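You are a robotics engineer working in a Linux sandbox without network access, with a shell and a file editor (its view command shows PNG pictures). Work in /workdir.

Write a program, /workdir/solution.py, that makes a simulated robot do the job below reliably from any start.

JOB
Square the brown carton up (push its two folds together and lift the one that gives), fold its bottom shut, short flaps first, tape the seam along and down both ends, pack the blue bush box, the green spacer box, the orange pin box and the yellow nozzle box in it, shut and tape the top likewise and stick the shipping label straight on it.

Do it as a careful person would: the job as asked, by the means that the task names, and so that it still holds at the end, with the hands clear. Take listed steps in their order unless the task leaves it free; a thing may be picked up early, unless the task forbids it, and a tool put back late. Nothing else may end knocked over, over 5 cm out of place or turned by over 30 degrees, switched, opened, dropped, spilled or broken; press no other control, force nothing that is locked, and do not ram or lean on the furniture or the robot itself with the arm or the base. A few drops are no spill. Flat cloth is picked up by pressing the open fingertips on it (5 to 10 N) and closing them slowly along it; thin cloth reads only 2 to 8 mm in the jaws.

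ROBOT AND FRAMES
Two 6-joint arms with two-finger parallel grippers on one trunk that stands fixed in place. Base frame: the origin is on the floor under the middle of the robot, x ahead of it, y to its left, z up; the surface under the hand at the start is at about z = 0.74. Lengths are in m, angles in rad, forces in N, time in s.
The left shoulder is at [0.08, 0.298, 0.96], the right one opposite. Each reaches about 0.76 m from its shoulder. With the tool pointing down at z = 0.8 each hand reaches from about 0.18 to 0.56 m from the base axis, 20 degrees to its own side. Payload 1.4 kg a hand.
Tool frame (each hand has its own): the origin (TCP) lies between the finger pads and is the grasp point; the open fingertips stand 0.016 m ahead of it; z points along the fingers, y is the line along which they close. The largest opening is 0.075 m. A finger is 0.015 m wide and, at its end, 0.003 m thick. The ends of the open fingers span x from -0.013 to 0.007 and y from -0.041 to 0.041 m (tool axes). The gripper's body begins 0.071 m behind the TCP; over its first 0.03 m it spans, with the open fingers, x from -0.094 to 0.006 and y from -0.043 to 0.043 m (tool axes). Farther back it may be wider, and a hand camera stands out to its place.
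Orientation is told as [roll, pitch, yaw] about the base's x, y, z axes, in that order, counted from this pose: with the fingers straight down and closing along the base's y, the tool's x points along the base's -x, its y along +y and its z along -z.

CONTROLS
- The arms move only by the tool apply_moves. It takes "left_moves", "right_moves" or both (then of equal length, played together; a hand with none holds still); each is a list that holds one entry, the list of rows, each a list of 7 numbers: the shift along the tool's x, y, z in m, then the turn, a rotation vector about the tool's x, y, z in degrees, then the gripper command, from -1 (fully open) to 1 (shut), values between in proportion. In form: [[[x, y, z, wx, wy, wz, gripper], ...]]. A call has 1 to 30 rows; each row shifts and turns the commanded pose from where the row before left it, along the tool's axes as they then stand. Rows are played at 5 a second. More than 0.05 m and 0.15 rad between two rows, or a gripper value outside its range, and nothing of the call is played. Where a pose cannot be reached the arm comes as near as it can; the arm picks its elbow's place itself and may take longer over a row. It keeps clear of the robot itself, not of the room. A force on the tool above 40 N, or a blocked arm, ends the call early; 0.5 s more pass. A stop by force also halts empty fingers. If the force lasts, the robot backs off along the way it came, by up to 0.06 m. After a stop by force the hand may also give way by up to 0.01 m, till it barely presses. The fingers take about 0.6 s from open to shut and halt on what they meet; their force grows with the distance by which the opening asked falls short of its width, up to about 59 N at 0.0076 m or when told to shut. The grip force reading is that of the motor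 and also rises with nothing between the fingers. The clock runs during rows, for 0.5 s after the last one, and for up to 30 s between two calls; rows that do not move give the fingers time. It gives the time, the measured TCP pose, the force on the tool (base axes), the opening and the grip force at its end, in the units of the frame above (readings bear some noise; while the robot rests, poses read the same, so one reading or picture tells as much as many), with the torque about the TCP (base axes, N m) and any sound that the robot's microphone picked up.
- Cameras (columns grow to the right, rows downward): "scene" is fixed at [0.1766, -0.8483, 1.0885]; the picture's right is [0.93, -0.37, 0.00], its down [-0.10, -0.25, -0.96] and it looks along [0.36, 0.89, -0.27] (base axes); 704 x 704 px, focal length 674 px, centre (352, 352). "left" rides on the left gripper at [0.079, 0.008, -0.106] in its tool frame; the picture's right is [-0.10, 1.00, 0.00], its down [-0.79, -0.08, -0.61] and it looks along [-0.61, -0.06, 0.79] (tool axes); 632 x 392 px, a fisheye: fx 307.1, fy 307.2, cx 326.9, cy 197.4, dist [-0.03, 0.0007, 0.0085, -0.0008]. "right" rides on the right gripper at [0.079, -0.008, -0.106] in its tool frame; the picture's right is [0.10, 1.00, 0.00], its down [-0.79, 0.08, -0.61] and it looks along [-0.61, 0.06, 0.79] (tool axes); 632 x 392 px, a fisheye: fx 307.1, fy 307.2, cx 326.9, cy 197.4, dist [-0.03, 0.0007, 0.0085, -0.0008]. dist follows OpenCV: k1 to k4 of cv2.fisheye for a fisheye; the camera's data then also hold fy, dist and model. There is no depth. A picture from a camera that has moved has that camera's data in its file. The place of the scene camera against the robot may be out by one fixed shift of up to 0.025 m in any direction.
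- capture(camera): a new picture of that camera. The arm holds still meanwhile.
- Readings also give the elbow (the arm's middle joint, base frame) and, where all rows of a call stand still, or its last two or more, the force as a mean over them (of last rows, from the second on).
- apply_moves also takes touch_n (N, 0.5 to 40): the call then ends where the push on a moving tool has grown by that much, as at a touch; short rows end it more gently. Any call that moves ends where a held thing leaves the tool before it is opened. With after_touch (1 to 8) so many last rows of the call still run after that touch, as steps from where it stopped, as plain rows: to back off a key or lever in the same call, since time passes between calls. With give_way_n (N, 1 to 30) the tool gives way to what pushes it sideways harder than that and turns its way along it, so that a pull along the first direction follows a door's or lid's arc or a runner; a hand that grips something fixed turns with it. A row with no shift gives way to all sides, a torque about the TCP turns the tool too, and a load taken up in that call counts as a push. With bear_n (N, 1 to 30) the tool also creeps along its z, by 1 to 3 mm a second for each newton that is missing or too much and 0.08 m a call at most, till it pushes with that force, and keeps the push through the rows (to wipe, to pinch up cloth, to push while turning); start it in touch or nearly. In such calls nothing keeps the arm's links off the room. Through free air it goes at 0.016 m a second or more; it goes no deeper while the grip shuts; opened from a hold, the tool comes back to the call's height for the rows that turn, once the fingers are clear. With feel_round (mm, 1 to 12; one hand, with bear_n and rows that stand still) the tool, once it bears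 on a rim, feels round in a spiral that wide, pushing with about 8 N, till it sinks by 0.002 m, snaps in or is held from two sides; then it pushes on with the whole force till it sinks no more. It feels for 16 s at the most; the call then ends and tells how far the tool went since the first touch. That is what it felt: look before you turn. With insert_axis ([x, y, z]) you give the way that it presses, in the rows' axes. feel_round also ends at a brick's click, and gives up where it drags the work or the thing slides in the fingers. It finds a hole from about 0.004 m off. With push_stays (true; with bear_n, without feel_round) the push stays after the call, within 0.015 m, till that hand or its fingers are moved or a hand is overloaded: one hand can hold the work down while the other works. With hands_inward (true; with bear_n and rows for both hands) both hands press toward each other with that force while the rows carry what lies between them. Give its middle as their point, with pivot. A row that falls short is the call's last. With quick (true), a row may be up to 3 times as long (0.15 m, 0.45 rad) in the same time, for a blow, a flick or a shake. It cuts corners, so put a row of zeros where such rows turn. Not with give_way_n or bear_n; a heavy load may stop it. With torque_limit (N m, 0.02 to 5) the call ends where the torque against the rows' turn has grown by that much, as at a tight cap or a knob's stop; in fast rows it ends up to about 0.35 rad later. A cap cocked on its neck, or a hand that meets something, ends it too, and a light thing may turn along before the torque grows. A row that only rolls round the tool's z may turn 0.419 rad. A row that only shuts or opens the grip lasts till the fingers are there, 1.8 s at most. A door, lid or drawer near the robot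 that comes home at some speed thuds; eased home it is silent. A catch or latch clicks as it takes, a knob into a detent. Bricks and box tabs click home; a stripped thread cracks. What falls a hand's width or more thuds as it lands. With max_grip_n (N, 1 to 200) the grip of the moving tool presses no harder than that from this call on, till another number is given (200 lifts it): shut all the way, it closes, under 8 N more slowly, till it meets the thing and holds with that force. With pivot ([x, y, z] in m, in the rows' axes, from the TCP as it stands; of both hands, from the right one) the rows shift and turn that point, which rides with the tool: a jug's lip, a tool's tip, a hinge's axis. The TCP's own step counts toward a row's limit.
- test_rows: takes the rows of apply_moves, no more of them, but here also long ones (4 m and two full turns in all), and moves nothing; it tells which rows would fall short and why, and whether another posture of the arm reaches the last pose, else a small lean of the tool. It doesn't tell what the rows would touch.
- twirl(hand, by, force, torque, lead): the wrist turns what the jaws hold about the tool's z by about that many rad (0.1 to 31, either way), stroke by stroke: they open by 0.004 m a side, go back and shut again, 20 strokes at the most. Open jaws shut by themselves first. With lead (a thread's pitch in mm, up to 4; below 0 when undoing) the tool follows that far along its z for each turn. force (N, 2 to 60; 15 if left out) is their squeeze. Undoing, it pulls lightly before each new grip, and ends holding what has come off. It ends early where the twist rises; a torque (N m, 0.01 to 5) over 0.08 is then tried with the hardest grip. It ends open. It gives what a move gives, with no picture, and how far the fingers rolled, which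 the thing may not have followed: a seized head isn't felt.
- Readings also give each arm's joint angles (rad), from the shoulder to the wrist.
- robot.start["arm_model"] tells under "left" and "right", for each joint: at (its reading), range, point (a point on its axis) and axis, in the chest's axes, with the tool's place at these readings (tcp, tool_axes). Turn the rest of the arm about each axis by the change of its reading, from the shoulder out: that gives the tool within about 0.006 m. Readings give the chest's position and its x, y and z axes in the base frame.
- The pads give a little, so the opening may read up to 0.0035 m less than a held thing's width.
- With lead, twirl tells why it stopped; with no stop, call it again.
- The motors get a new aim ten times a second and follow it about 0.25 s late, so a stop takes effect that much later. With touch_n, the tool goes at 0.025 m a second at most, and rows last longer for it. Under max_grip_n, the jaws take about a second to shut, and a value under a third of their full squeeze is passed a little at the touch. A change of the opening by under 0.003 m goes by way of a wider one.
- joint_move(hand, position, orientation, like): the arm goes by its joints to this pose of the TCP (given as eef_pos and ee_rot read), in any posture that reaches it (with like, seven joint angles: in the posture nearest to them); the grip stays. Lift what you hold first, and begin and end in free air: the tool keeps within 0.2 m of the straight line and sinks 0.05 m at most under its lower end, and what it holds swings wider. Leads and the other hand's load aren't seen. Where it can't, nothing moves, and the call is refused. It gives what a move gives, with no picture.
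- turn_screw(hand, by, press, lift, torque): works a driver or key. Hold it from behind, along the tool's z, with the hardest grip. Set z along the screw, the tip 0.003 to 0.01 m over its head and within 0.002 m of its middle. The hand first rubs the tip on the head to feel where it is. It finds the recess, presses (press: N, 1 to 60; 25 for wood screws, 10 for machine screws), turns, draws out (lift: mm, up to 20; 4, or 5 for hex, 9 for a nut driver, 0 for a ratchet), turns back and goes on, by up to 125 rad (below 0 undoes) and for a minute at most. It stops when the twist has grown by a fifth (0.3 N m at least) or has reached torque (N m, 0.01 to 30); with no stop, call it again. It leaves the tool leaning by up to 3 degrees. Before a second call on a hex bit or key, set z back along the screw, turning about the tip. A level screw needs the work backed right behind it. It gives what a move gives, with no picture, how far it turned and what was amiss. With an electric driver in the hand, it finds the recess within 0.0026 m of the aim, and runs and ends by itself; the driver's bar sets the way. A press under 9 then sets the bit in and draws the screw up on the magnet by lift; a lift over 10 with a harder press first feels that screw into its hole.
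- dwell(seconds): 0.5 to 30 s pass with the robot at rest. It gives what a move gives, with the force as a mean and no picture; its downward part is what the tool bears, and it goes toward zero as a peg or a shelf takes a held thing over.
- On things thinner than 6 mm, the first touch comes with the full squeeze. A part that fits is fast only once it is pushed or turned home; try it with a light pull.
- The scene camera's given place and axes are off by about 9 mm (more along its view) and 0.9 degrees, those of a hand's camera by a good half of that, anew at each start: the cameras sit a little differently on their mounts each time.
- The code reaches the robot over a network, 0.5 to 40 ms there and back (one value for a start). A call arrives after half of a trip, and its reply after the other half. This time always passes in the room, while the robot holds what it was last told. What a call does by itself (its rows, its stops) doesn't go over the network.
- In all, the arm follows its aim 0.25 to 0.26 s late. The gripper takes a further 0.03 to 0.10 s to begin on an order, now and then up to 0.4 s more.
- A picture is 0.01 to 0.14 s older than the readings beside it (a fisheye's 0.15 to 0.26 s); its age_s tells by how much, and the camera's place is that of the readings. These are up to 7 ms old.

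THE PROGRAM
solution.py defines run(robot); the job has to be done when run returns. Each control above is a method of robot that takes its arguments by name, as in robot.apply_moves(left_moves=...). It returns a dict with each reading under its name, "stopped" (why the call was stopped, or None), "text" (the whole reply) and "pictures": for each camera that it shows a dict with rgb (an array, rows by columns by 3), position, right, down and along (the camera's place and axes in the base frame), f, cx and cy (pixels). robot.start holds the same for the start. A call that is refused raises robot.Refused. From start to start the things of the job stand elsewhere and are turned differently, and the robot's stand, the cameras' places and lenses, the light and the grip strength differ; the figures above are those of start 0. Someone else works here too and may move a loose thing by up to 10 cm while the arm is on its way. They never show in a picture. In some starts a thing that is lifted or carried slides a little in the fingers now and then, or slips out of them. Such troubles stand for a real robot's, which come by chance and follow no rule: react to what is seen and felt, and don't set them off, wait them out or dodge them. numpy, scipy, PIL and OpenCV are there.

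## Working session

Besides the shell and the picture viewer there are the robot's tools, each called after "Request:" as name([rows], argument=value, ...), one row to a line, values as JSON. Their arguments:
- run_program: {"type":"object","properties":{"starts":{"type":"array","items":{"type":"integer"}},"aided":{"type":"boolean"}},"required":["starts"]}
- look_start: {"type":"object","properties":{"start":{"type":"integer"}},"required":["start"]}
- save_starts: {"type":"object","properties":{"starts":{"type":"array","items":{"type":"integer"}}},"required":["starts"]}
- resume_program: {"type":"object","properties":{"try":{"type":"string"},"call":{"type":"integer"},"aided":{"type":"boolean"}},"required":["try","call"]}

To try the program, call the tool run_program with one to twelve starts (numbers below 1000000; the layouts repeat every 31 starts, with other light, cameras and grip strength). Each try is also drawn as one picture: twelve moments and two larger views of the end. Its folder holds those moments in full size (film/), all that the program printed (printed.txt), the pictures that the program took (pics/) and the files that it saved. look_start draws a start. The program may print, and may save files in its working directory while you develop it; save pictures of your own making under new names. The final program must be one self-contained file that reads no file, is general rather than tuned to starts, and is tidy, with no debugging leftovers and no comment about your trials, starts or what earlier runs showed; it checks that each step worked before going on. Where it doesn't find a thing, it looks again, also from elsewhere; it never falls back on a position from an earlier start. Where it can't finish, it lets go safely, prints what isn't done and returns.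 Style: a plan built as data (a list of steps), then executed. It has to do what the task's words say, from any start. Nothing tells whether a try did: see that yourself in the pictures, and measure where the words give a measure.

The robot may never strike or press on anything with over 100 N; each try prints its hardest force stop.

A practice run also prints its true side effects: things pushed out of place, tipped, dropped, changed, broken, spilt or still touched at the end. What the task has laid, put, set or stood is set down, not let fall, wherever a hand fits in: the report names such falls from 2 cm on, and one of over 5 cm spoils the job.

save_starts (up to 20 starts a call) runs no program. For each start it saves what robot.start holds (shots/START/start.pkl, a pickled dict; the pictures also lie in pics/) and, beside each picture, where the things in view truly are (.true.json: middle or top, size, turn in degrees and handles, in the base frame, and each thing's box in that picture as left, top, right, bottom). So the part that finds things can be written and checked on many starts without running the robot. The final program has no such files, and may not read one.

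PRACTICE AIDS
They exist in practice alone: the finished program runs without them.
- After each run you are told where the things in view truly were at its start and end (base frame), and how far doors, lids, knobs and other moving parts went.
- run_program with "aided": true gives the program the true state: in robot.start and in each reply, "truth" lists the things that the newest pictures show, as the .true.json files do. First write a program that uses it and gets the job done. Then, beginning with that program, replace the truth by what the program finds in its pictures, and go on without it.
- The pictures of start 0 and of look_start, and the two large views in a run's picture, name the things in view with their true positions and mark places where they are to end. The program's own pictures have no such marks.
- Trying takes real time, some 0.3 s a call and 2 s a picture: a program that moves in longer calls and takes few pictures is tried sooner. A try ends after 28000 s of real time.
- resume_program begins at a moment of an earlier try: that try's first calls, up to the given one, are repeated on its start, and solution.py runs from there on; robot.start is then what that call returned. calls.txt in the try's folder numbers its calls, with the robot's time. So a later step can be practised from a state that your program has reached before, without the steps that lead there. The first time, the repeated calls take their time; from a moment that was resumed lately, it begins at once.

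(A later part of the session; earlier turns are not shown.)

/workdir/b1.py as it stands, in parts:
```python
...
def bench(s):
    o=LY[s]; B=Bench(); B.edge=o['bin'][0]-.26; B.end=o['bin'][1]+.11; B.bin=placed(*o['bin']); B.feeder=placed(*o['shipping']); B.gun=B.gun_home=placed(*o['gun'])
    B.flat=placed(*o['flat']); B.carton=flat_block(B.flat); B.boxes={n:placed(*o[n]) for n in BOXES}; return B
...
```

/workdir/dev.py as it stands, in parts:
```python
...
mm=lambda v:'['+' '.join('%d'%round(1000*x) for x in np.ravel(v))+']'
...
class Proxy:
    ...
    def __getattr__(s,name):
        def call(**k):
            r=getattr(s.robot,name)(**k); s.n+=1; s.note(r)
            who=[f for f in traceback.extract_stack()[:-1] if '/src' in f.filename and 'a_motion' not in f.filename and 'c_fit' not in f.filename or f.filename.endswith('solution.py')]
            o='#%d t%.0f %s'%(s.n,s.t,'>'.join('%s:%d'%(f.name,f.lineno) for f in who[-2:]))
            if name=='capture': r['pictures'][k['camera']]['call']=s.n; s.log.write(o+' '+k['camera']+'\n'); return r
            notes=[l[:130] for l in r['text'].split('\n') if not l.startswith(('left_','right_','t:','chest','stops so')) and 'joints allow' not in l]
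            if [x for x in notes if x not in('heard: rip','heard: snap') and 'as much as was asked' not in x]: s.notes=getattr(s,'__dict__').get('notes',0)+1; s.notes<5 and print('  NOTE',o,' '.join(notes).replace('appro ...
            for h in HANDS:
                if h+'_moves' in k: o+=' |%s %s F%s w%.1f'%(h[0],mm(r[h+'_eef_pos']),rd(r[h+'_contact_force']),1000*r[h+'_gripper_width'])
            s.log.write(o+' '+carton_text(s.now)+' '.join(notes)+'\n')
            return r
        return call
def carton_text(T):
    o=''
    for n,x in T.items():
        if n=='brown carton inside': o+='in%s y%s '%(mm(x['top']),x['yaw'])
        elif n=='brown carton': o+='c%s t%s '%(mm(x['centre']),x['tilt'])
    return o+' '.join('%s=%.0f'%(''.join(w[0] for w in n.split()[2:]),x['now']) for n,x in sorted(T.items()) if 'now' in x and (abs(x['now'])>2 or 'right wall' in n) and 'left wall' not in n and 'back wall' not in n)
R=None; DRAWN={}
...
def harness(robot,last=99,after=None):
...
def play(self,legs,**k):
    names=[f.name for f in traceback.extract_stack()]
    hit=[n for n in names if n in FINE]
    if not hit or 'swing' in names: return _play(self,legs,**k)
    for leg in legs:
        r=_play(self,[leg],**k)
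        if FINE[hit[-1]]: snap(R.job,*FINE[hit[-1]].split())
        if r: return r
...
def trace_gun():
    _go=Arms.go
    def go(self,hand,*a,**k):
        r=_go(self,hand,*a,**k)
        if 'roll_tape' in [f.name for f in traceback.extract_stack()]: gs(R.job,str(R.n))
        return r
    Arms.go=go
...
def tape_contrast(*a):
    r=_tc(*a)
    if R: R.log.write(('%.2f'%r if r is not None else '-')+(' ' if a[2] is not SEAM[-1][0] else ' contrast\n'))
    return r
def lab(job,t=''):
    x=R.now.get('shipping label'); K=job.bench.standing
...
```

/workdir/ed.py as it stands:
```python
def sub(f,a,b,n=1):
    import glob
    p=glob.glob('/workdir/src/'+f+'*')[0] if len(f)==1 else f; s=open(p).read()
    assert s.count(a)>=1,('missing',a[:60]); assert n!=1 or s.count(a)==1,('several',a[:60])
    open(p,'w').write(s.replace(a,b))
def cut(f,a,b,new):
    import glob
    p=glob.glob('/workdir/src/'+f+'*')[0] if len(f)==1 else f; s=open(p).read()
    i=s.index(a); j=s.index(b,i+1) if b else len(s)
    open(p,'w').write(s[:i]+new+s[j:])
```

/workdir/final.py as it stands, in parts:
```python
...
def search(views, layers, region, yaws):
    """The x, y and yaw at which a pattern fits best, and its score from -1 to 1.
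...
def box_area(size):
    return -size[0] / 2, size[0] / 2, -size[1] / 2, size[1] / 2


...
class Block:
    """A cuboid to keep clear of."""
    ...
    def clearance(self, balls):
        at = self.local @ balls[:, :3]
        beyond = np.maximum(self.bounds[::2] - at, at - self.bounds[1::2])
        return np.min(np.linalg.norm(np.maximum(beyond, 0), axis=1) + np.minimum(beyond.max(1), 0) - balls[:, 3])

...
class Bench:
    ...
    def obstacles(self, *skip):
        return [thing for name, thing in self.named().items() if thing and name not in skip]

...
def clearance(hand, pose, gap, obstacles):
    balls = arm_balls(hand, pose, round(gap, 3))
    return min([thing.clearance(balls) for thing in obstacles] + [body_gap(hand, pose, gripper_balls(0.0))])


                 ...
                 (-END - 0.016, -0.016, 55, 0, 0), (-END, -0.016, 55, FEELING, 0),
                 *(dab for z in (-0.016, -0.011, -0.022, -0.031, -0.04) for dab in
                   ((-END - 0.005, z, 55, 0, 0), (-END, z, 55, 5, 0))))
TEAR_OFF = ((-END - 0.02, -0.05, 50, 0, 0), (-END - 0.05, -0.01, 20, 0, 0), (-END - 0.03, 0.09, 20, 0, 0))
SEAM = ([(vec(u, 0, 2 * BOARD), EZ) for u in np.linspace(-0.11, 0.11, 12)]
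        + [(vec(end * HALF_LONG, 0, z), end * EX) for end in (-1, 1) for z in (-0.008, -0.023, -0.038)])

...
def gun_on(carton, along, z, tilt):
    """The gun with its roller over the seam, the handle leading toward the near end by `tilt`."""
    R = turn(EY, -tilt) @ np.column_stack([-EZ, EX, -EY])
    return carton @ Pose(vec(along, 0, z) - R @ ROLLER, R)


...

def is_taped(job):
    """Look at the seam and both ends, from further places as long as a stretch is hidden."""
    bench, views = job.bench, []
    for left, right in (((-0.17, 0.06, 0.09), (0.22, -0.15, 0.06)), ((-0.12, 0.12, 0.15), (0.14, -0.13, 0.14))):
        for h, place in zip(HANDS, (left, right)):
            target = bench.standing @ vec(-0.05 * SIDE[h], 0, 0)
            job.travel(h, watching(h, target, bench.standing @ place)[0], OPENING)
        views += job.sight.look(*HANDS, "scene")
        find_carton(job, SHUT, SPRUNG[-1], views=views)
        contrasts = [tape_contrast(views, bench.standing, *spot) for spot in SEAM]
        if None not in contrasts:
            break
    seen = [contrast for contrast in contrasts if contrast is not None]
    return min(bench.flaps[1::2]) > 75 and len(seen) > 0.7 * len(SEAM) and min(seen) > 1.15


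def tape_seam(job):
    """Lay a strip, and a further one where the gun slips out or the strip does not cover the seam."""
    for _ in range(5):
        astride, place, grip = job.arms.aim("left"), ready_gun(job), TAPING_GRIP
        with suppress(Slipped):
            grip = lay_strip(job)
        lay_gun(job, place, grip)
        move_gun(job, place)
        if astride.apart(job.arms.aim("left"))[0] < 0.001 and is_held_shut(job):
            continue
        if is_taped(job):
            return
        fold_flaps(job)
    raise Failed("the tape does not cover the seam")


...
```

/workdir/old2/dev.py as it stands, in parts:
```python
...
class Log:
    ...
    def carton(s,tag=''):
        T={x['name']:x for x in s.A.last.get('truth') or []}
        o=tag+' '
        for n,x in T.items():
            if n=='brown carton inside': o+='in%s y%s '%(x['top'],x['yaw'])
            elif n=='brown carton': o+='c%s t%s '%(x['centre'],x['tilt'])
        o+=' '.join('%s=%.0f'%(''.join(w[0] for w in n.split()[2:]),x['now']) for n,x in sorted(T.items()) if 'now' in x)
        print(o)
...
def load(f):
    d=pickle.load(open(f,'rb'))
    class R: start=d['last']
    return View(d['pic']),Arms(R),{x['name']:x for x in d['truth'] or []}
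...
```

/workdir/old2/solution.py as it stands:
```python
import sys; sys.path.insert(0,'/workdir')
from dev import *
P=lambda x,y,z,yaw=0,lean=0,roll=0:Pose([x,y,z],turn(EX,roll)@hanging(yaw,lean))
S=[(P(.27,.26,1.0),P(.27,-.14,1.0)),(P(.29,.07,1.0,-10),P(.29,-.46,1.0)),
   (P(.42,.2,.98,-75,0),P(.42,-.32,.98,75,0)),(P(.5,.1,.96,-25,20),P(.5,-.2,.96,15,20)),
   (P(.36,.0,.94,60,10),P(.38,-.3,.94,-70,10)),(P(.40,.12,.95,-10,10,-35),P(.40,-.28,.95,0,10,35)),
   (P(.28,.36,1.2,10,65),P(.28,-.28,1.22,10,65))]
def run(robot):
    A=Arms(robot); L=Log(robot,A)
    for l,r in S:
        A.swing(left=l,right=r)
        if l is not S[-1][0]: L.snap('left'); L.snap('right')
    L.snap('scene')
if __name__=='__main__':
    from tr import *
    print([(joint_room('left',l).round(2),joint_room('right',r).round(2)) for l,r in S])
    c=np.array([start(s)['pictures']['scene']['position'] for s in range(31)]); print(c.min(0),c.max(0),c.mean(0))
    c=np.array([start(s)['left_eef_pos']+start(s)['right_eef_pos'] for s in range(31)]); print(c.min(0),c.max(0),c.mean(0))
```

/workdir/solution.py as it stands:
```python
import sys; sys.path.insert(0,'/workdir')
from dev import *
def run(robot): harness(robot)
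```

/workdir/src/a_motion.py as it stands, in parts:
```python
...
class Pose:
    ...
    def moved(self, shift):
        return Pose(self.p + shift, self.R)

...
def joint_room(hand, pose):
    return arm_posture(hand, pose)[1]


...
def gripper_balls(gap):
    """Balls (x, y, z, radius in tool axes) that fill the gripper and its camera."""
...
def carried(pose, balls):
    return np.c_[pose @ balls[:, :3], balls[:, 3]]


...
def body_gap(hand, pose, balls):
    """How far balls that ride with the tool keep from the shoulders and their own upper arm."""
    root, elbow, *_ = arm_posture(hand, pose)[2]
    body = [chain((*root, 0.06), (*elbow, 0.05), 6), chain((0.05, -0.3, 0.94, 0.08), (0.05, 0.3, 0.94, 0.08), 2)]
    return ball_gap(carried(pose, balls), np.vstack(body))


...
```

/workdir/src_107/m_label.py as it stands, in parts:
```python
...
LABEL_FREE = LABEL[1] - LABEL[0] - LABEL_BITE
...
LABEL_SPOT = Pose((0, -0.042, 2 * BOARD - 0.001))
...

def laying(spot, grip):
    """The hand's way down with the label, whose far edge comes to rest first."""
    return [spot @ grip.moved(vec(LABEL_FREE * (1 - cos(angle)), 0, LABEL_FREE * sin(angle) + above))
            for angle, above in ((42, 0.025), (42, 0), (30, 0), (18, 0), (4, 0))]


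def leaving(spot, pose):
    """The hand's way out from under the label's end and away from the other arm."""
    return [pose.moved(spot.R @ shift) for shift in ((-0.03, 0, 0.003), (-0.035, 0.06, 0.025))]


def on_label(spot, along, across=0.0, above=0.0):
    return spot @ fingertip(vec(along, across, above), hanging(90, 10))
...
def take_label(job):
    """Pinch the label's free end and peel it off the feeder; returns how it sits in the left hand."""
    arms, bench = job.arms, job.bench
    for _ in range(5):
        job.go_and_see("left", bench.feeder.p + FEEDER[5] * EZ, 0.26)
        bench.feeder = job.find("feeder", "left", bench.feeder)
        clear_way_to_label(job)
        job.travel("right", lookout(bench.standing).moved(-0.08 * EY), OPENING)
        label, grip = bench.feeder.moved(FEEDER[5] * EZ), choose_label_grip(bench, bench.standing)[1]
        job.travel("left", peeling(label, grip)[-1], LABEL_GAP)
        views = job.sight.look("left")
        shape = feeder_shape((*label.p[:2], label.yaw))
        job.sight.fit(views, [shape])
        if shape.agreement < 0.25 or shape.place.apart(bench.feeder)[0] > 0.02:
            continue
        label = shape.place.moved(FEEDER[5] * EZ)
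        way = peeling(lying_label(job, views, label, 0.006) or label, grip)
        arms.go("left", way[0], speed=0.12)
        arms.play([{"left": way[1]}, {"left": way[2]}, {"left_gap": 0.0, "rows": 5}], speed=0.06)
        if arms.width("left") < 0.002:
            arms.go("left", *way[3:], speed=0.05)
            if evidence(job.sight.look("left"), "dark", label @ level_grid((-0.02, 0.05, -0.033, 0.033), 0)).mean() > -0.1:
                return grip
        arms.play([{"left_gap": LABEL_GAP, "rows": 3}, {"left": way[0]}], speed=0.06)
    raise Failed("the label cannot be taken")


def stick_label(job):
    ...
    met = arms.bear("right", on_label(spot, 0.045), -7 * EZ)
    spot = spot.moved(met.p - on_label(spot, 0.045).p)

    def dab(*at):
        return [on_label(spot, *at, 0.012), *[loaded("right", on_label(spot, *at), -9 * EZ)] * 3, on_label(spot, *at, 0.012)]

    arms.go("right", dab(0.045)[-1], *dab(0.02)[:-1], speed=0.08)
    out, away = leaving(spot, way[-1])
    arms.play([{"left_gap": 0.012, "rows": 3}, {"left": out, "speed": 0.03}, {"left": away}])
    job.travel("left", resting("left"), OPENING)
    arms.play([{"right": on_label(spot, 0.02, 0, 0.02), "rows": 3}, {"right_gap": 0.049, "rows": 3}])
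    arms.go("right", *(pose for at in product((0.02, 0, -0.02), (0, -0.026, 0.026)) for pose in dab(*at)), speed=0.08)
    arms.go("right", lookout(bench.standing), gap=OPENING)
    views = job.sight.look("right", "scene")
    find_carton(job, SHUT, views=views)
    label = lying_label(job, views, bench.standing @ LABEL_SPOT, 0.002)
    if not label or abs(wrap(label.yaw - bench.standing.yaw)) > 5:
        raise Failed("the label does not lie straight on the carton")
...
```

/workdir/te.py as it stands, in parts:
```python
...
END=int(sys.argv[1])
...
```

View /workdir/m.png

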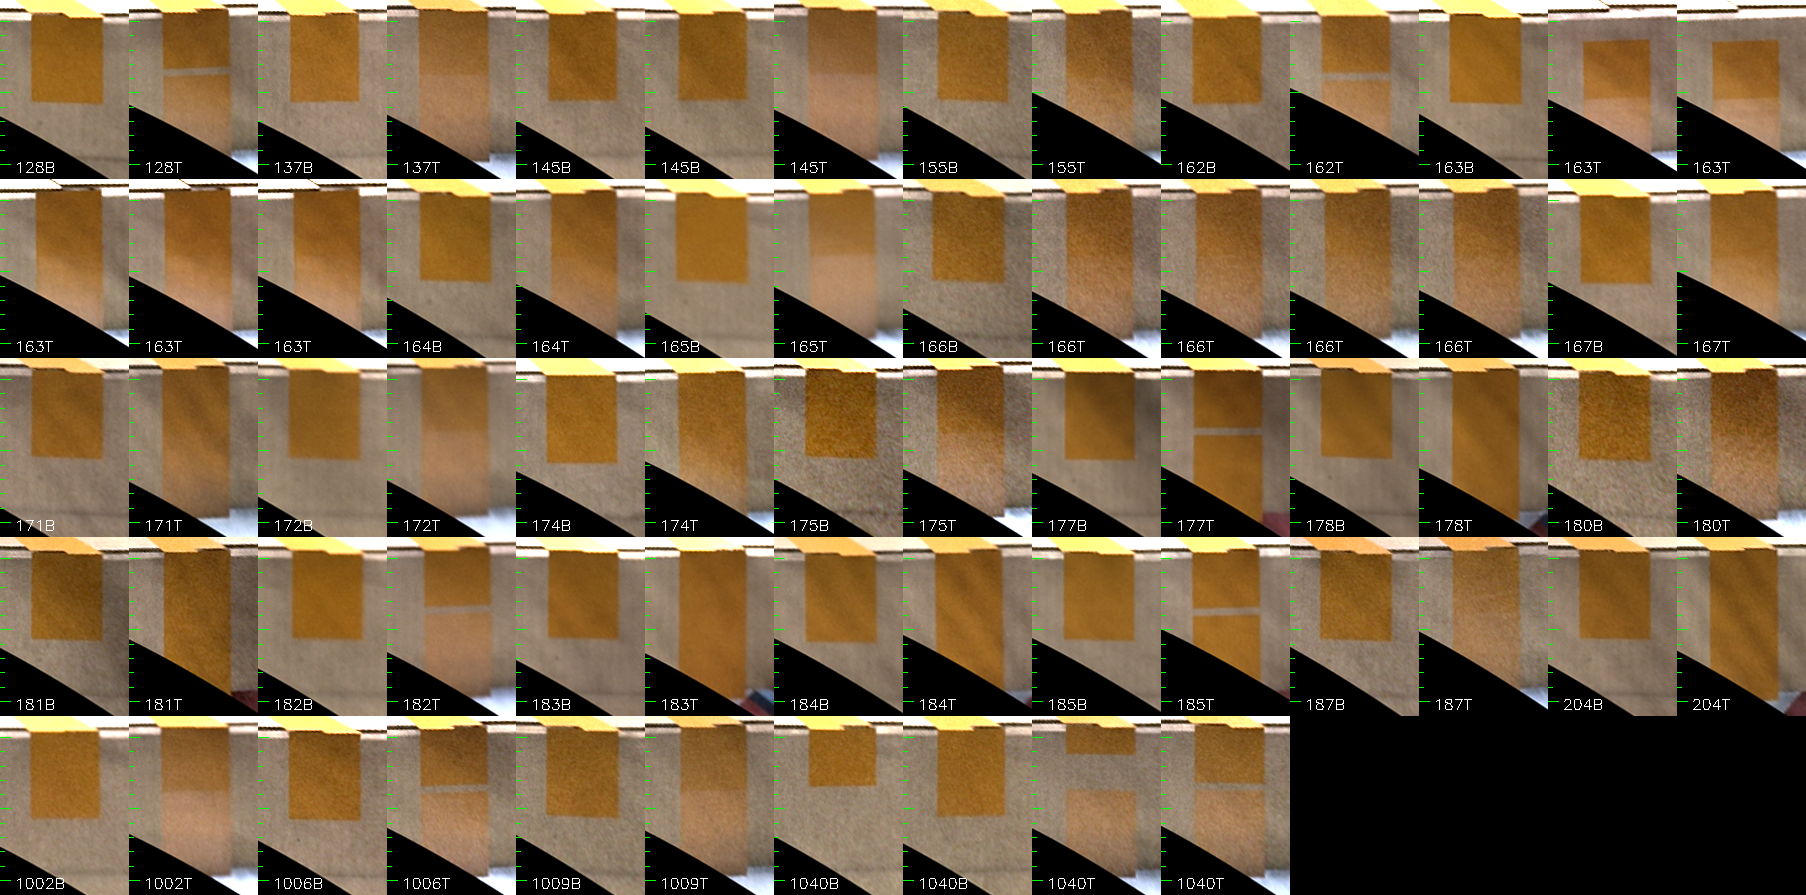

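```bash
cd /workdir && python3 te.py 1 106 108; python3 - <<'EOF'
import cv2,numpy as np
m=cv2.imread('/workdir/m.png'); a=cv2.imread('/workdir/runs/107_start1009/pics/629_left.png')[130:300,190:420][::-1,::-1]; b=cv2.imread('/workdir/runs/107_start1009/pics/640_scene.png')[190:490,490:704]
a=cv2.resize(a,(1083,800),interpolation=cv2.INTER_CUBIC); b=cv2.resize(b,(m.shape[1]-1083,800),interpolation=cv2.INTER_CUBIC)
cv2.imwrite('/workdir/m.png',np.vstack([m,np.hstack([a,b])]))
EOF
cat > t2.py <<'EOF'
import sys,json,re; sys.path.insert(0,'/workdir')
from dev import *
print(ROLLER,HUB)
for d in sorted(glob.glob('runs/10[68]_*')):
    B=pickle.load(open(glob.glob(d+'/state_14_*')[0],'rb'))[0].bench; K=B.standing; o=d[5:]
    for al,z,t in ((-END,-.04,55),(-END,-.052,55),(-END-.02,-.05,50),(-END-.02,-.06,50),(END,-.041,3),(END,-.05,3)):
        g=gun_on(K,al,z,t); b=carried(g,GUN_BALLS); p=g@TAPING_GRIP
        o+=' |%s j%.2f'%(mm([(b[:,2]-b[:,3]).min()-TABLE,clearance('right',p,.022,B.obstacles('carton','gun','handle')),body_gap('right',p,gripper_balls(.022))]),joint_room('right',p))
    print(o)
EOF
python3 t2.py
```

```text
[ 0.235 -0.033  0.   ] [0.13  0.025 0.   ]
106_start174 |[46 16 99] j0.15 |[35 4 97] j0.14 |[37 13 102] j0.17 |[27 3 101] j0.16 |[45 50 241] j0.45 |[37 50 241] j0.45
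106_start175 |[46 16 71] j0.04 |[35 5 70] j0.02 |[37 13 74] j0.06 |[27 3 72] j0.04 |[45 50 243] j0.40 |[37 50 243] j0.40
106_start177 |[46 35 126] j0.28 |[35 29 124] j0.20 |[37 26 129] j0.29 |[27 20 127] j0.28 |[45 50 243] j0.52 |[37 50 243] j0.52
106_start178 |[46 16 70] j0.03 |[35 5 69] j0.02 |[37 13 72] j0.05 |[27 3 71] j0.04 |[45 50 243] j0.39 |[37 50 243] j0.39
106_start180 |[46 16 85] j0.09 |[35 4 84] j0.08 |[37 13 87] j0.11 |[27 3 86] j0.10 |[45 50 243] j0.42 |[37 50 243] j0.42
106_start181 |[46 39 121] j0.25 |[35 31 119] j0.18 |[37 30 124] j0.26 |[27 24 122] j0.25 |[45 50 243] j0.50 |[37 50 243] j0.50
106_start182 |[46 16 92] j0.12 |[35 4 90] j0.11 |[37 13 94] j0.13 |[27 3 93] j0.12 |[45 50 243] j0.44 |[37 50 243] j0.44
106_start183 |[46 16 66] j0.02 |[35 4 65] j0.01 |[37 13 69] j0.04 |[27 3 67] j0.02 |[45 50 243] j0.38 |[37 50 243] j0.38
106_start184 |[46 17 64] j0.01 |[35 6 62] j-0.01 |[37 13 66] j0.03 |[27 3 65] j0.01 |[45 50 243] j0.38 |[37 50 243] j0.38
106_start185 |[46 16 71] j0.04 |[35 4 70] j0.02 |[37 13 74] j0.06 |[27 3 72] j0.04 |[45 50 243] j0.39 |[37 50 243] j0.39
106_start187 |[46 16 104] j0.17 |[35 5 101] j0.16 |[37 13 107] j0.19 |[27 3 105] j0.17 |[45 50 243] j0.47 |[37 50 243] j0.47
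106_start204 |[46 16 83] j0.08 |[35 4 82] j0.07 |[37 13 86] j0.10 |[27 3 84] j0.09 |[45 50 243] j0.42 |[37 50 243] j0.42
108_start1002 |[46 16 80] j0.07 |[35 4 78] j0.06 |[37 13 82] j0.09 |[27 3 81] j0.08 |[45 50 243] j0.41 |[37 50 243] j0.41
108_start1006 |[46 16 96] j0.13 |[35 4 93] j0.12 |[37 13 98] j0.15 |[27 3 97] j0.14 |[45 50 243] j0.45 |[37 50 243] j0.45
108_start1009 |[46 16 65] j0.02 |[35 4 64] j0.00 |[37 13 68] j0.04 |[27 3 67] j0.02 |[45 50 243] j0.38 |[37 50 243] j0.38
108_start1040 |[46 16 77] j0.06 |[35 4 76] j0.05 |[37 13 80] j0.08 |[27 3 79] j0.07 |[45 50 243] j0.40 |[37 50 243] j0.40
```

View /workdir/m.png

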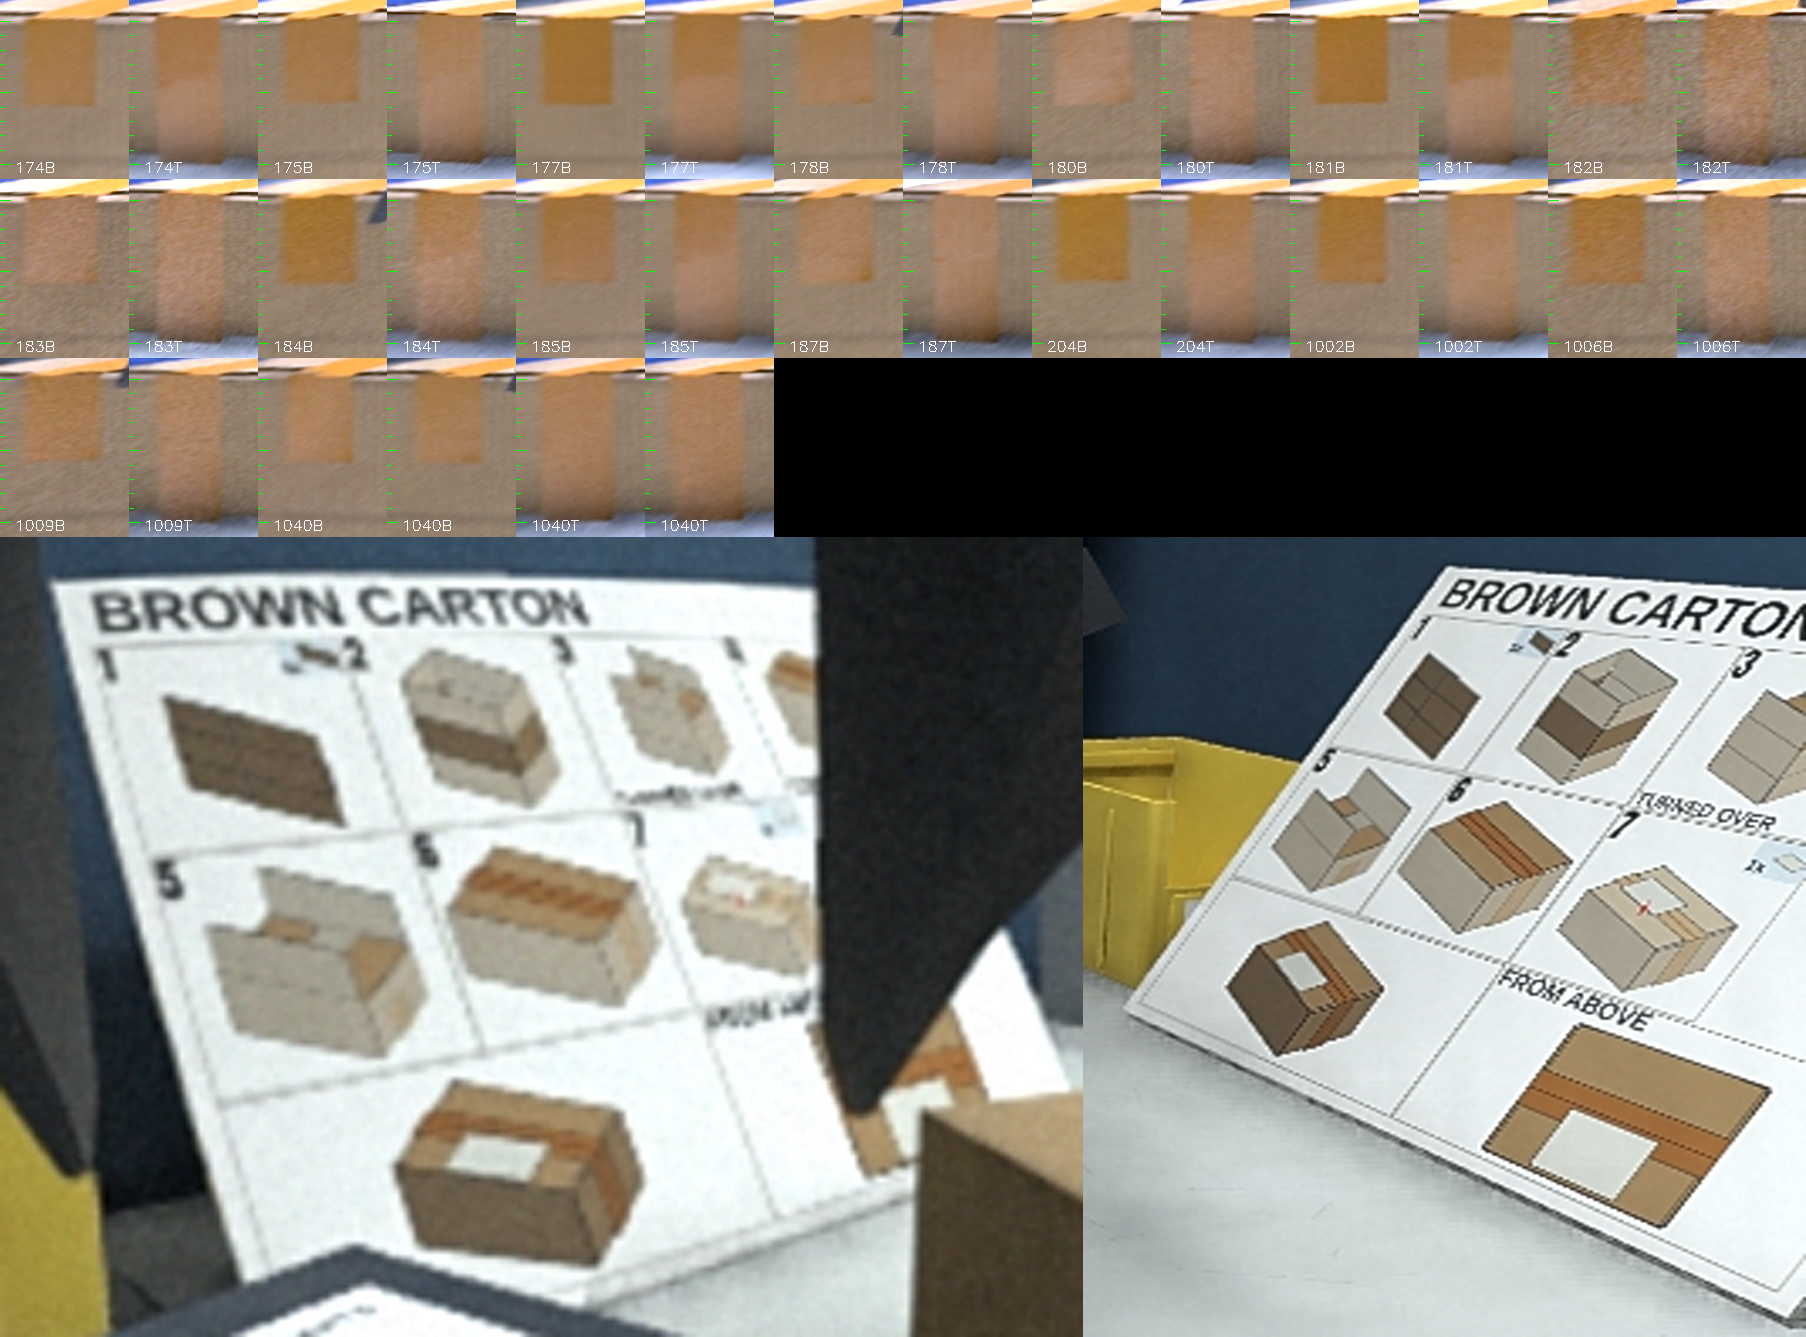

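```bash
cd /workdir && cat > t3.py <<'EOF'
import sys,json,re,glob
for d in sorted(sum([glob.glob('runs/%s_*'%r) for r in sys.argv[1:]],[])):
    L=open(d+'/log.txt').read().split('\n'); cur=[]
    for l in L:
        if l.startswith('=='): st=int(l.split()[1])
        if re.search(r'lay_strip:28[3-5]>roll_tape',l): cur.append(l)
        elif cur:
            if st==14 or '1040' in d:
                o=''
                for i,l in enumerate(cur):
                    m=re.search(r'\|r \[(\d+) (-?\d+) (\d+)\] F\[(-?\d+) (-?\d+) (-?\d+)',l); c=re.search(r'c\[(\d+)',l)
                    if i>=4 and i%2==0 and i<len(cur)-3: o+=' %s,%s(%s,%s)%s'%(m[1],m[3],m[4],m[6],'R' if 'rip' in l.split('roll_tape')[1] else ' ')
                    elif 'heard' in l: o+='[%d%s]'%(i,l.split('heard: ')[1][:1])
                print(d.split('start')[1],st,o,'c',re.search(r'c\[(\d+)',cur[0])[1],c and c[1])
            cur=[]
EOF
python3 t3.py 106 108; ls runs/*/gun.txt | tail -3; tail -18 $(ls runs/*/gun.txt | tail -1)
```

```text
174 14  153,974(-7,-2)R 150,973(-9,-2)  150,977(-7,-1)R 152,966(-9,-4)R 153,958(-8,-4)  152,949(-9,-3)R[17s] c 370 370
175 14  178,964(-4,-5)  180,963(-7,-4)R 182,966(-6,-1)  182,955(-8,-3)R 182,945(-8,-3)  182,937(-7,-3)R[17s] c 388 388
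177 14  219,970(-2,-5)  219,967(-5,0)  228,968(-7,-2)R 228,961(-7,-1)  226,950(-9,-5)  226,941(-6,-2) [17s] c 421 421
178 14  174,968(-4,-4)R 174,967(-5,-1)  176,971(-8,-2)R 177,962(-8,-1)R 177,951(-7,-1)R 176,942(-9,-4) [17s] c 391 391
180 14  182,964(-4,-6)R 181,963(-6,-2)  184,967(-8,0)  185,956(-10,0)R 184,946(-6,-3)  184,938(-7,-2)R[17s] c 378 378
181 14  215,966(-5,-1)R 217,967(-8,-4)  218,970(-7,-2)R 218,958(-8,-6)R 219,950(-10,-3) [13r] 218,940(-8,-1) [17s] c 428 429
182 14  171,966(-6,-4)R 170,966(-8,-4)  172,970(-9,0)  170,958(-6,0)R 170,949(-6,-6)  170,940(-8,0) [17s] c 374 374
183 14  160,976(-3,1)R 157,976(-9,-2)  156,979(-5,-6)  156,967(-8,0)  158,961(-7,-6)R 158,952(-8,-1) [17s] c 383 383
184 14  175,968(-3,-1)  176,967(-8,-4)R 180,971(-5,-7)  180,960(-9,-1)R 181,953(-8,-4)  181,945(-5,-7)R[17s] c 394 394
185 14  160,969(-6,-1)R 157,969(-7,-4)  157,974(-7,-4)R 159,963(-9,-2)R 159,955(-7,-5)  160,947(-10,0) [17s] c 379 379
187 14  187,967(-1,-6)  188,966(-5,-6)R 193,967(-7,0)R 193,957(-8,-2)  192,947(-7,-3)R 193,942(-8,-1) [17s] c 392 392
204 14  174,966(-6,-3)R 175,968(-4,0)  175,972(-5,-7)  177,960(-9,0)R 176,952(-8,0)  175,943(-6,0)R[17s] c 388 388
1002 14  165,968(-3,-6)R 165,966(-8,-4)  166,972(-7,-3)R 166,958(-8,-5)R 167,950(-9,0)  167,942(-9,-4)R[17s] c 364 364
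1006 14  175,978(-7,-6)R 172,976(-9,0)  173,981(-8,-2)R 175,970(-8,-2)R 175,962(-8,-5)  175,953(-9,-2) [17s] c 392 392
1009 14  161,964(-6,-5)R 161,964(-5,-1)  163,968(-8,-4)R 160,958(-10,-3)R 157,947(-5,-6)R 158,940(-5,-1) [17s] c 372 372
1040 6  188,1049(-4,-4)R 188,1049(-5,-4)  192,1051(-4,-2)  195,1041(-7,-1)R 194,1031(-7,-2)  193,1021(-7,-2) [17s] c 386 393
1040 6  195,1048(-5,-2)R 195,1047(-6,-4)R 198,1050(-5,-6)R 201,1039(-4,-6)R 203,1032(-7,0)  203,1020(-8,-2)R[17s] c 390 401
1040 14  170,965(-5,-3)R 170,964(-2,-3)  172,969(-8,-6)  171,956(-8,-4)  172,949(-9,-5)  170,939(-7,0) [17s] c 368 368
1040 14  171,966(-6,-4)R 172,965(-7,-4)  172,968(-8,-1)  173,957(-7,-4)R 171,949(-6,-3)  172,939(-7,-5) [17s] c 368 368
runs/065_start1/gun.txt
runs/104_start163/gun.txt
runs/105_start163/gun.txt
566 r[-131 -9 34] true[-129 -1 34] s0 h0 t49 c[-3 -87 -47]  E[1 1 -1]
567 r[-170 -10 26] true[-169 0 25] s-0 h1 t52 c[-3 -87 -47]  E[3 2 -2]
568 r[-169 -9 -11] true[-166 -1 -11] s0 h-0 t55 c[-3 -87 -47]  E[2 1 -1]
569 r[-156 -11 -12] true[-154 -2 -10] s0 h-0 t56 c[-3 -87 -47]  E[4 4 -3]
570 r[-141 -7 -10] true[-141 3 -10] s0 h1 t56 c[-3 -87 -47] heard: rip E[6 3 -3]
571 r[-146 -8 -12] true[-145 1 -13] s-0 h1 t55 c[-3 -87 -47]  E[2 1 -1]
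572 r[-140 -11 -11] true[-141 -1 -11] s0 h0 t56 c[-3 -87 -47]  E[11 5 -5]
573 r[-146 -8 -7] true[-145 0 -7] s-0 h0 t55 c[-3 -87 -47]  E[1 0 0]
574 r[-139 -8 -7] true[-141 2 -8] s-0 h1 t55 c[-3 -87 -47]  E[7 1 -1]
575 r[-147 -10 -18] true[-145 -2 -19] s0 h0 t56 c[-3 -87 -47]  E[3 2 -2]
576 r[-139 -10 -19] true[-140 -1 -19] s0 h0 t56 c[-3 -87 -47] heard: rip E[9 3 -3]
577 r[-147 -8 -29] true[-146 -1 -29] s0 h0 t55 c[-3 -87 -47]  E[1 0 0]
578 r[-139 -9 -28] true[-141 -1 -29] s-0 h-0 t55 c[-3 -87 -47]  E[8 3 -2]
579 r[-146 -10 -36] true[-145 -3 -38] s0 h-0 t55 c[-3 -87 -47]  E[2 1 -1]
580 r[-138 -8 -38] true[-141 0 -39] s-0 h1 t55 c[-3 -87 -47] heard: rip E[5 -1 0]
581 r[-159 -9 -45] true[-159 -2 -46] s-0 h-0 t50 c[-3 -87 -47]  E[0 -1 0]
582 r[-186 -8 -1] true[-187 -3 -5] s-0 h-0 t20 c[-3 -87 -47]  E[0 1 -2]
583 r[-170 -10 97] true[-173 -4 93] s0 h-1 t20 c[-3 -87 -47] heard: snap E[1 2 -4]
```

```bash
cd /workdir && sed -e 's/^        v=V\[0\] if END.*/        ims.append((d.split("start")[1]+("B" if st==6 else "T"),[[tape_contrast(V,K,vec(e*HALF_LONG,0,-z),e*EX) or 9 for z in np.arange(.008,.05,.0025)] for e in (-1,1)])); continue/' -e 's/^    I+=.*/    print(" | ".join("%s %.2f@%d %.2f@%d"%(n,min(a),8+2.5*np.argmin(a),min(b),8+2.5*np.argmin(b))+" n%d"%(a+b).count(9)*(9 in a+b) for n,(a,b) in I))/' te.py > te2.py; python3 te2.py 1 098 102 103 106 108
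```

```text
18B 1.68@8 1.54@48 | 19B 1.93@30 1.58@48 | 19T 1.68@23 1.42@48 | 20B 1.80@8 1.43@48 | 20T 1.68@20 1.43@48 | 22B 1.83@8 1.72@48 | 22T 0.88@23 1.37@48 | 22T 1.73@20 1.42@48 | 23B 1.81@13 1.48@45 | 23T 1.71@23 1.37@45 | 25B 1.93@25 1.31@48 | 25T 1.59@8 1.33@43 | 26B 1.89@23 1.65@45 | 26T 1.86@20 1.43@45 | 27B 1.85@8 1.52@45 | 27T 1.67@40 1.35@40 | 28B 1.75@38 1.45@45 | 28T 1.72@13 1.34@43 | 29B 1.72@15 1.63@48 | 29T 1.75@18 1.40@48 | 30B 1.83@13 1.52@45 | 30T 1.69@13 1.36@45 | 1B 1.99@28 1.46@48 | 126B 2.00@8 1.46@25 | 126T 1.09@35 1.39@43 | 127B 1.86@13 1.44@40 | 127T 1.76@18 1.40@43 | 128B 1.98@25 1.78@48 | 129B 1.88@20 1.71@48 | 129T 1.69@10 1.43@43 | 130B 1.78@20 1.43@48 | 130T 1.08@35 1.46@48 | 138B 1.88@8 1.65@48 | 138T 1.67@13 1.40@43 | 139B 1.78@8 1.61@45 | 139T 1.61@8 1.46@43 | 145B 1.90@45 1.61@48 | 148B 1.80@13 1.82@45 | 148T 1.76@33 1.45@45 | 128B 1.92@8 1.76@48 | 128T 1.09@35 1.48@45 | 137B 1.97@8 1.50@45 | 137T 1.57@43 1.42@43 | 145B 1.81@30 1.43@48 | 145B 1.79@38 1.41@45 | 145T 1.44@38 1.46@40 | 155B 2.01@28 1.45@48 | 155T 1.56@15 1.38@48 | 162B 1.89@10 1.60@48 | 162T 1.16@38 1.46@48 | 163B 2.14@33 1.78@48 | 163T 0.95@8 1.41@48 | 163T 0.95@8 1.40@48 | 163T 1.78@10 1.41@48 | 163T 1.80@13 1.41@40 | 163T 1.80@8 1.40@48 | 164B 1.93@8 1.60@48 | 164T 1.76@8 1.39@48 | 165B 2.02@43 1.72@45 | 165T 1.58@48 1.40@40 | 166B 1.98@20 1.45@18 | 166T 1.72@10 1.37@43 | 166T 1.71@8 1.38@35 | 166T 1.76@10 1.39@40 | 166T 1.75@8 1.38@48 | 167B 1.89@8 1.43@45 | 167T 1.78@8 1.45@43 | 171B 1.90@13 1.81@48 | 171T 1.75@13 1.46@48 | 172B 1.74@28 1.49@45 | 172T 1.51@45 1.39@43 | 174B 2.04@15 1.54@48 | 174T 1.84@8 1.43@48 | 175B 1.83@25 1.50@48 | 175T 1.56@8 1.38@48 | 177B 1.67@8 1.79@48 | 177T 1.11@35 1.48@45 | 178B 1.72@8 1.45@48 | 178T 1.66@8 1.39@43 | 180B 1.85@15 1.31@45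 | 180T 1.60@8 1.38@43 | 181B 1.79@13 1.70@45 | 181T 1.87@15 1.41@43 | 182B 1.93@8 1.42@48 | 182T 1.10@35 1.40@48 | 183B 1.90@8 1.37@35 | 183T 1.82@8 1.36@48 | 184B 1.89@18 1.72@48 | 184T 1.78@20 1.36@45 | 185B 1.84@13 1.52@48 | 185T 1.23@38 1.41@48 | 187B 1.78@10 1.42@28 | 187T 1.44@45 1.41@25 | 204B 1.78@23 1.75@45 | 204T 1.61@13 1.42@45 | 1002B 1.99@48 1.62@48 | 1002T 1.45@45 1.42@43 | 1006B 1.87@8 1.56@48 | 1006T 1.13@35 1.40@38 | 1009B 1.92@23 1.50@48 | 1009T 1.72@43 1.41@45 | 1040B 0.91@40 1.47@48 | 1040B 1.93@48 1.50@48 | 1040T 0.96@30 1.46@43 | 1040T 1.11@35 1.44@40
```

```bash
cd /workdir && cat > e.py <<'EOF'
from ed import *
sub('k','''                 *(dab for z in (-0.016, -0.011, -0.022, -0.031, -0.04) for dab in
                   ((-END - 0.005, z, 55, 0, 0), (-END, z, 55, 5, 0))))
''','''                 *((-END - off, z, min(55, 62 + 200 * z), push, 0) for z in (-0.016, -0.009, -0.019, -0.027, -0.035, -0.043, -0.05)
                   for off, push in ((0.005, 0), (0, 5))))
''')
sub('k','''for end in (-1, 1) for z in (-0.008, -0.023, -0.038)])''','''for end in (-1, 1) for z in np.linspace(-0.008, -0.042, 18)])''')
sub('k','''def is_taped(job):
    """Look at the seam and both ends, from further places as long as a stretch is hidden."""''','''def is_taped(job, depth):
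    """Look at the seam and so far down both ends, from further places as long as a stretch is hidden."""''')
sub('k','''[tape_contrast(views, bench.standing, *spot) for spot in SEAM]''','''[tape_contrast(views, bench.standing, point, outward) for point, outward in SEAM if point[2] > -depth]''')
sub('k','''len(seen) > 0.7 * len(SEAM) and min(seen) > 1.15''','''len(seen) > 0.7 * len(contrasts) and min(seen) > 1.2''')
sub('k','''    for _ in range(5):
        astride,''','''    for depth in (0.05, 0.05, 0.03, 0.03, 0.03):
        astride,''')
sub('k','if is_taped(job):','if is_taped(job, depth):')
cut('m','def laying(','def leaving(','''def laying(spot, grip):
    """The hand's way down with the label, whose far edge comes to rest first, as far as the gripper keeps off the carton."""
    def sloping(angle):
        return grip.moved(LABEL_FREE * vec(1 - cos(angle), 0, sin(angle)))

    lid, body = Block(LABEL_SPOT.inv(), (*box_area((2 * HALF_LONG, 2 * HALF_SHORT)), -0.1, 2 * BOARD)), gripper_balls(0.0)
    last = next((angle for angle in range(4, 22) if lid.clearance(carried(sloping(angle), body[body[:, 2] < -0.03])) > 0.002), 22)
    return [spot @ pose for pose in (sloping(42).moved(0.025 * EZ), *map(sloping, (42, 30, 15 + last / 2)),
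                                     sloping(last).moved(0.06 * (1 - cos(last)) * EX))]


''')
sub('m','''    arms.play([{"left_gap": 0.012, "rows": 3}, {"left": out, "speed": 0.03}, {"left": away}])
''','''    arms.play([{"left_gap": 0.012, "rows": 3}])
    arms.play([{"left": out, "speed": 0.03}, {"left": away}])
''')
EOF
python3 e.py; sed -n 20,36p src/m_label.py; python3 t1.py | cut -c1-70 | awk 'NR%2==0 || /-90/'
python3 - <<'EOF'
s=open('/workdir/dev.py').read()
s=s.replace("""        elif n=='brown carton': o+=""","""        elif n=='shipping label' and x['centre'][2]>.83: o+='L%s y%s t%s '%(mm(x['centre']),x['yaw'],x['tilt'])
        elif n=='brown carton': o+=""")
s=s.replace("""(' ' if a[2] is not SEAM[-1][0] else ' contrast\\n'))
    return r""","""' ')
    return r
_it=is_taped
def is_taped(*a):
    r=_it(*a); R.log.write('contrast\\n')
    if not r: print('NOT TAPED',end=' ')
    return r""")
open('/workdir/dev.py','w').write(s)
EOF
cat > solution.py <<'EOF'
import sys; sys.path.insert(0,'/workdir')
from dev import *
def run(robot): trace_gun(); harness(robot)
EOF
python3 -c "import dev"
```

```text
def laying(spot, grip):
    """The hand's way down with the label, whose far edge comes to rest first, as far as the gripper keeps off the carton."""
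    def sloping(angle):
        return grip.moved(LABEL_FREE * vec(1 - cos(angle), 0, sin(angle)))

    lid, body = Block(LABEL_SPOT.inv(), (*box_area((2 * HALF_LONG, 2 * HALF_SHORT)), -0.1, 2 * BOARD)), gripper_balls(0.0)
    last = next((angle for angle in range(4, 22) if lid.clearance(carried(sloping(angle), body[body[:, 2] < -0.03])) > 0.002), 22)
    return [spot @ pose for pose in (sloping(42).moved(0.025 * EZ), *map(sloping, (42, 30, 15 + last / 2)),
                                     sloping(last).moved(0.06 * (1 - cos(last)) * EX))]


def leaving(spot, pose):
    """The hand's way out from under the label's end and away from the other arm."""
    return [pose.moved(spot.R @ shift) for shift in ((-0.03, 0, 0.003), (-0.035, 0.06, 0.025))]


def on_label(spot, along, across=0.0, above=0.0):
103_start137 [-90. -30.   0.] r0.012 plan[359 -134 883] got[347 -129 8
103_start155 [90.  0.  0.] r0.021 plan[345 -126 859] got[333 -130 875]
103_start164 [90.  0.  0.] r0.020 plan[341 -144 859] got[350 -141 854]
103_start165 [-90.    -15.     -0.006] r0.010 plan[349 -153 873] got[3
103_start166 [90.    15.    -0.006] r0.021 plan[346 -160 864] got[345 
103_start171 [90.  0.  0.] r0.022 plan[347 -146 859] got[341 -153 870]
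103_start172 [-90. -30.   0.] r0.015 plan[349 -141 883] got[330 -145 8
106_start174 [-90.    -15.      0.006] r0.016 plan[337 -131 873] got[3
106_start177 [90.    15.     0.006] r0.018 plan[391 -94 868] got[374 -
106_start180 [90.  0.  0.] r0.022 plan[346 -143 859] got[344 -146 868]
106_start181 [-90.   0.   0.] r0.014 plan[392 -95 859] got[395 -102 86
106_start182 [-90.    -15.      0.006] r0.015 plan[351 -124 873] got[3
106_start184 [90.    15.     0.006] r-0.006 plan[342 -190 868] got[342
106_start187 [90.  0.  0.] r0.022 plan[358 -122 859] got[365 -124 866]
108_start1002 [-90.      0.      0.012] r0.013 plan[341 -138 859] got[
108_start1009 [-90. -30.   0.] r0.015 plan[348 -143 883] got[334 -150 
108_start1040 [-90.    -30.      0.012] r0.014 plan[356 -130 883] got[
```

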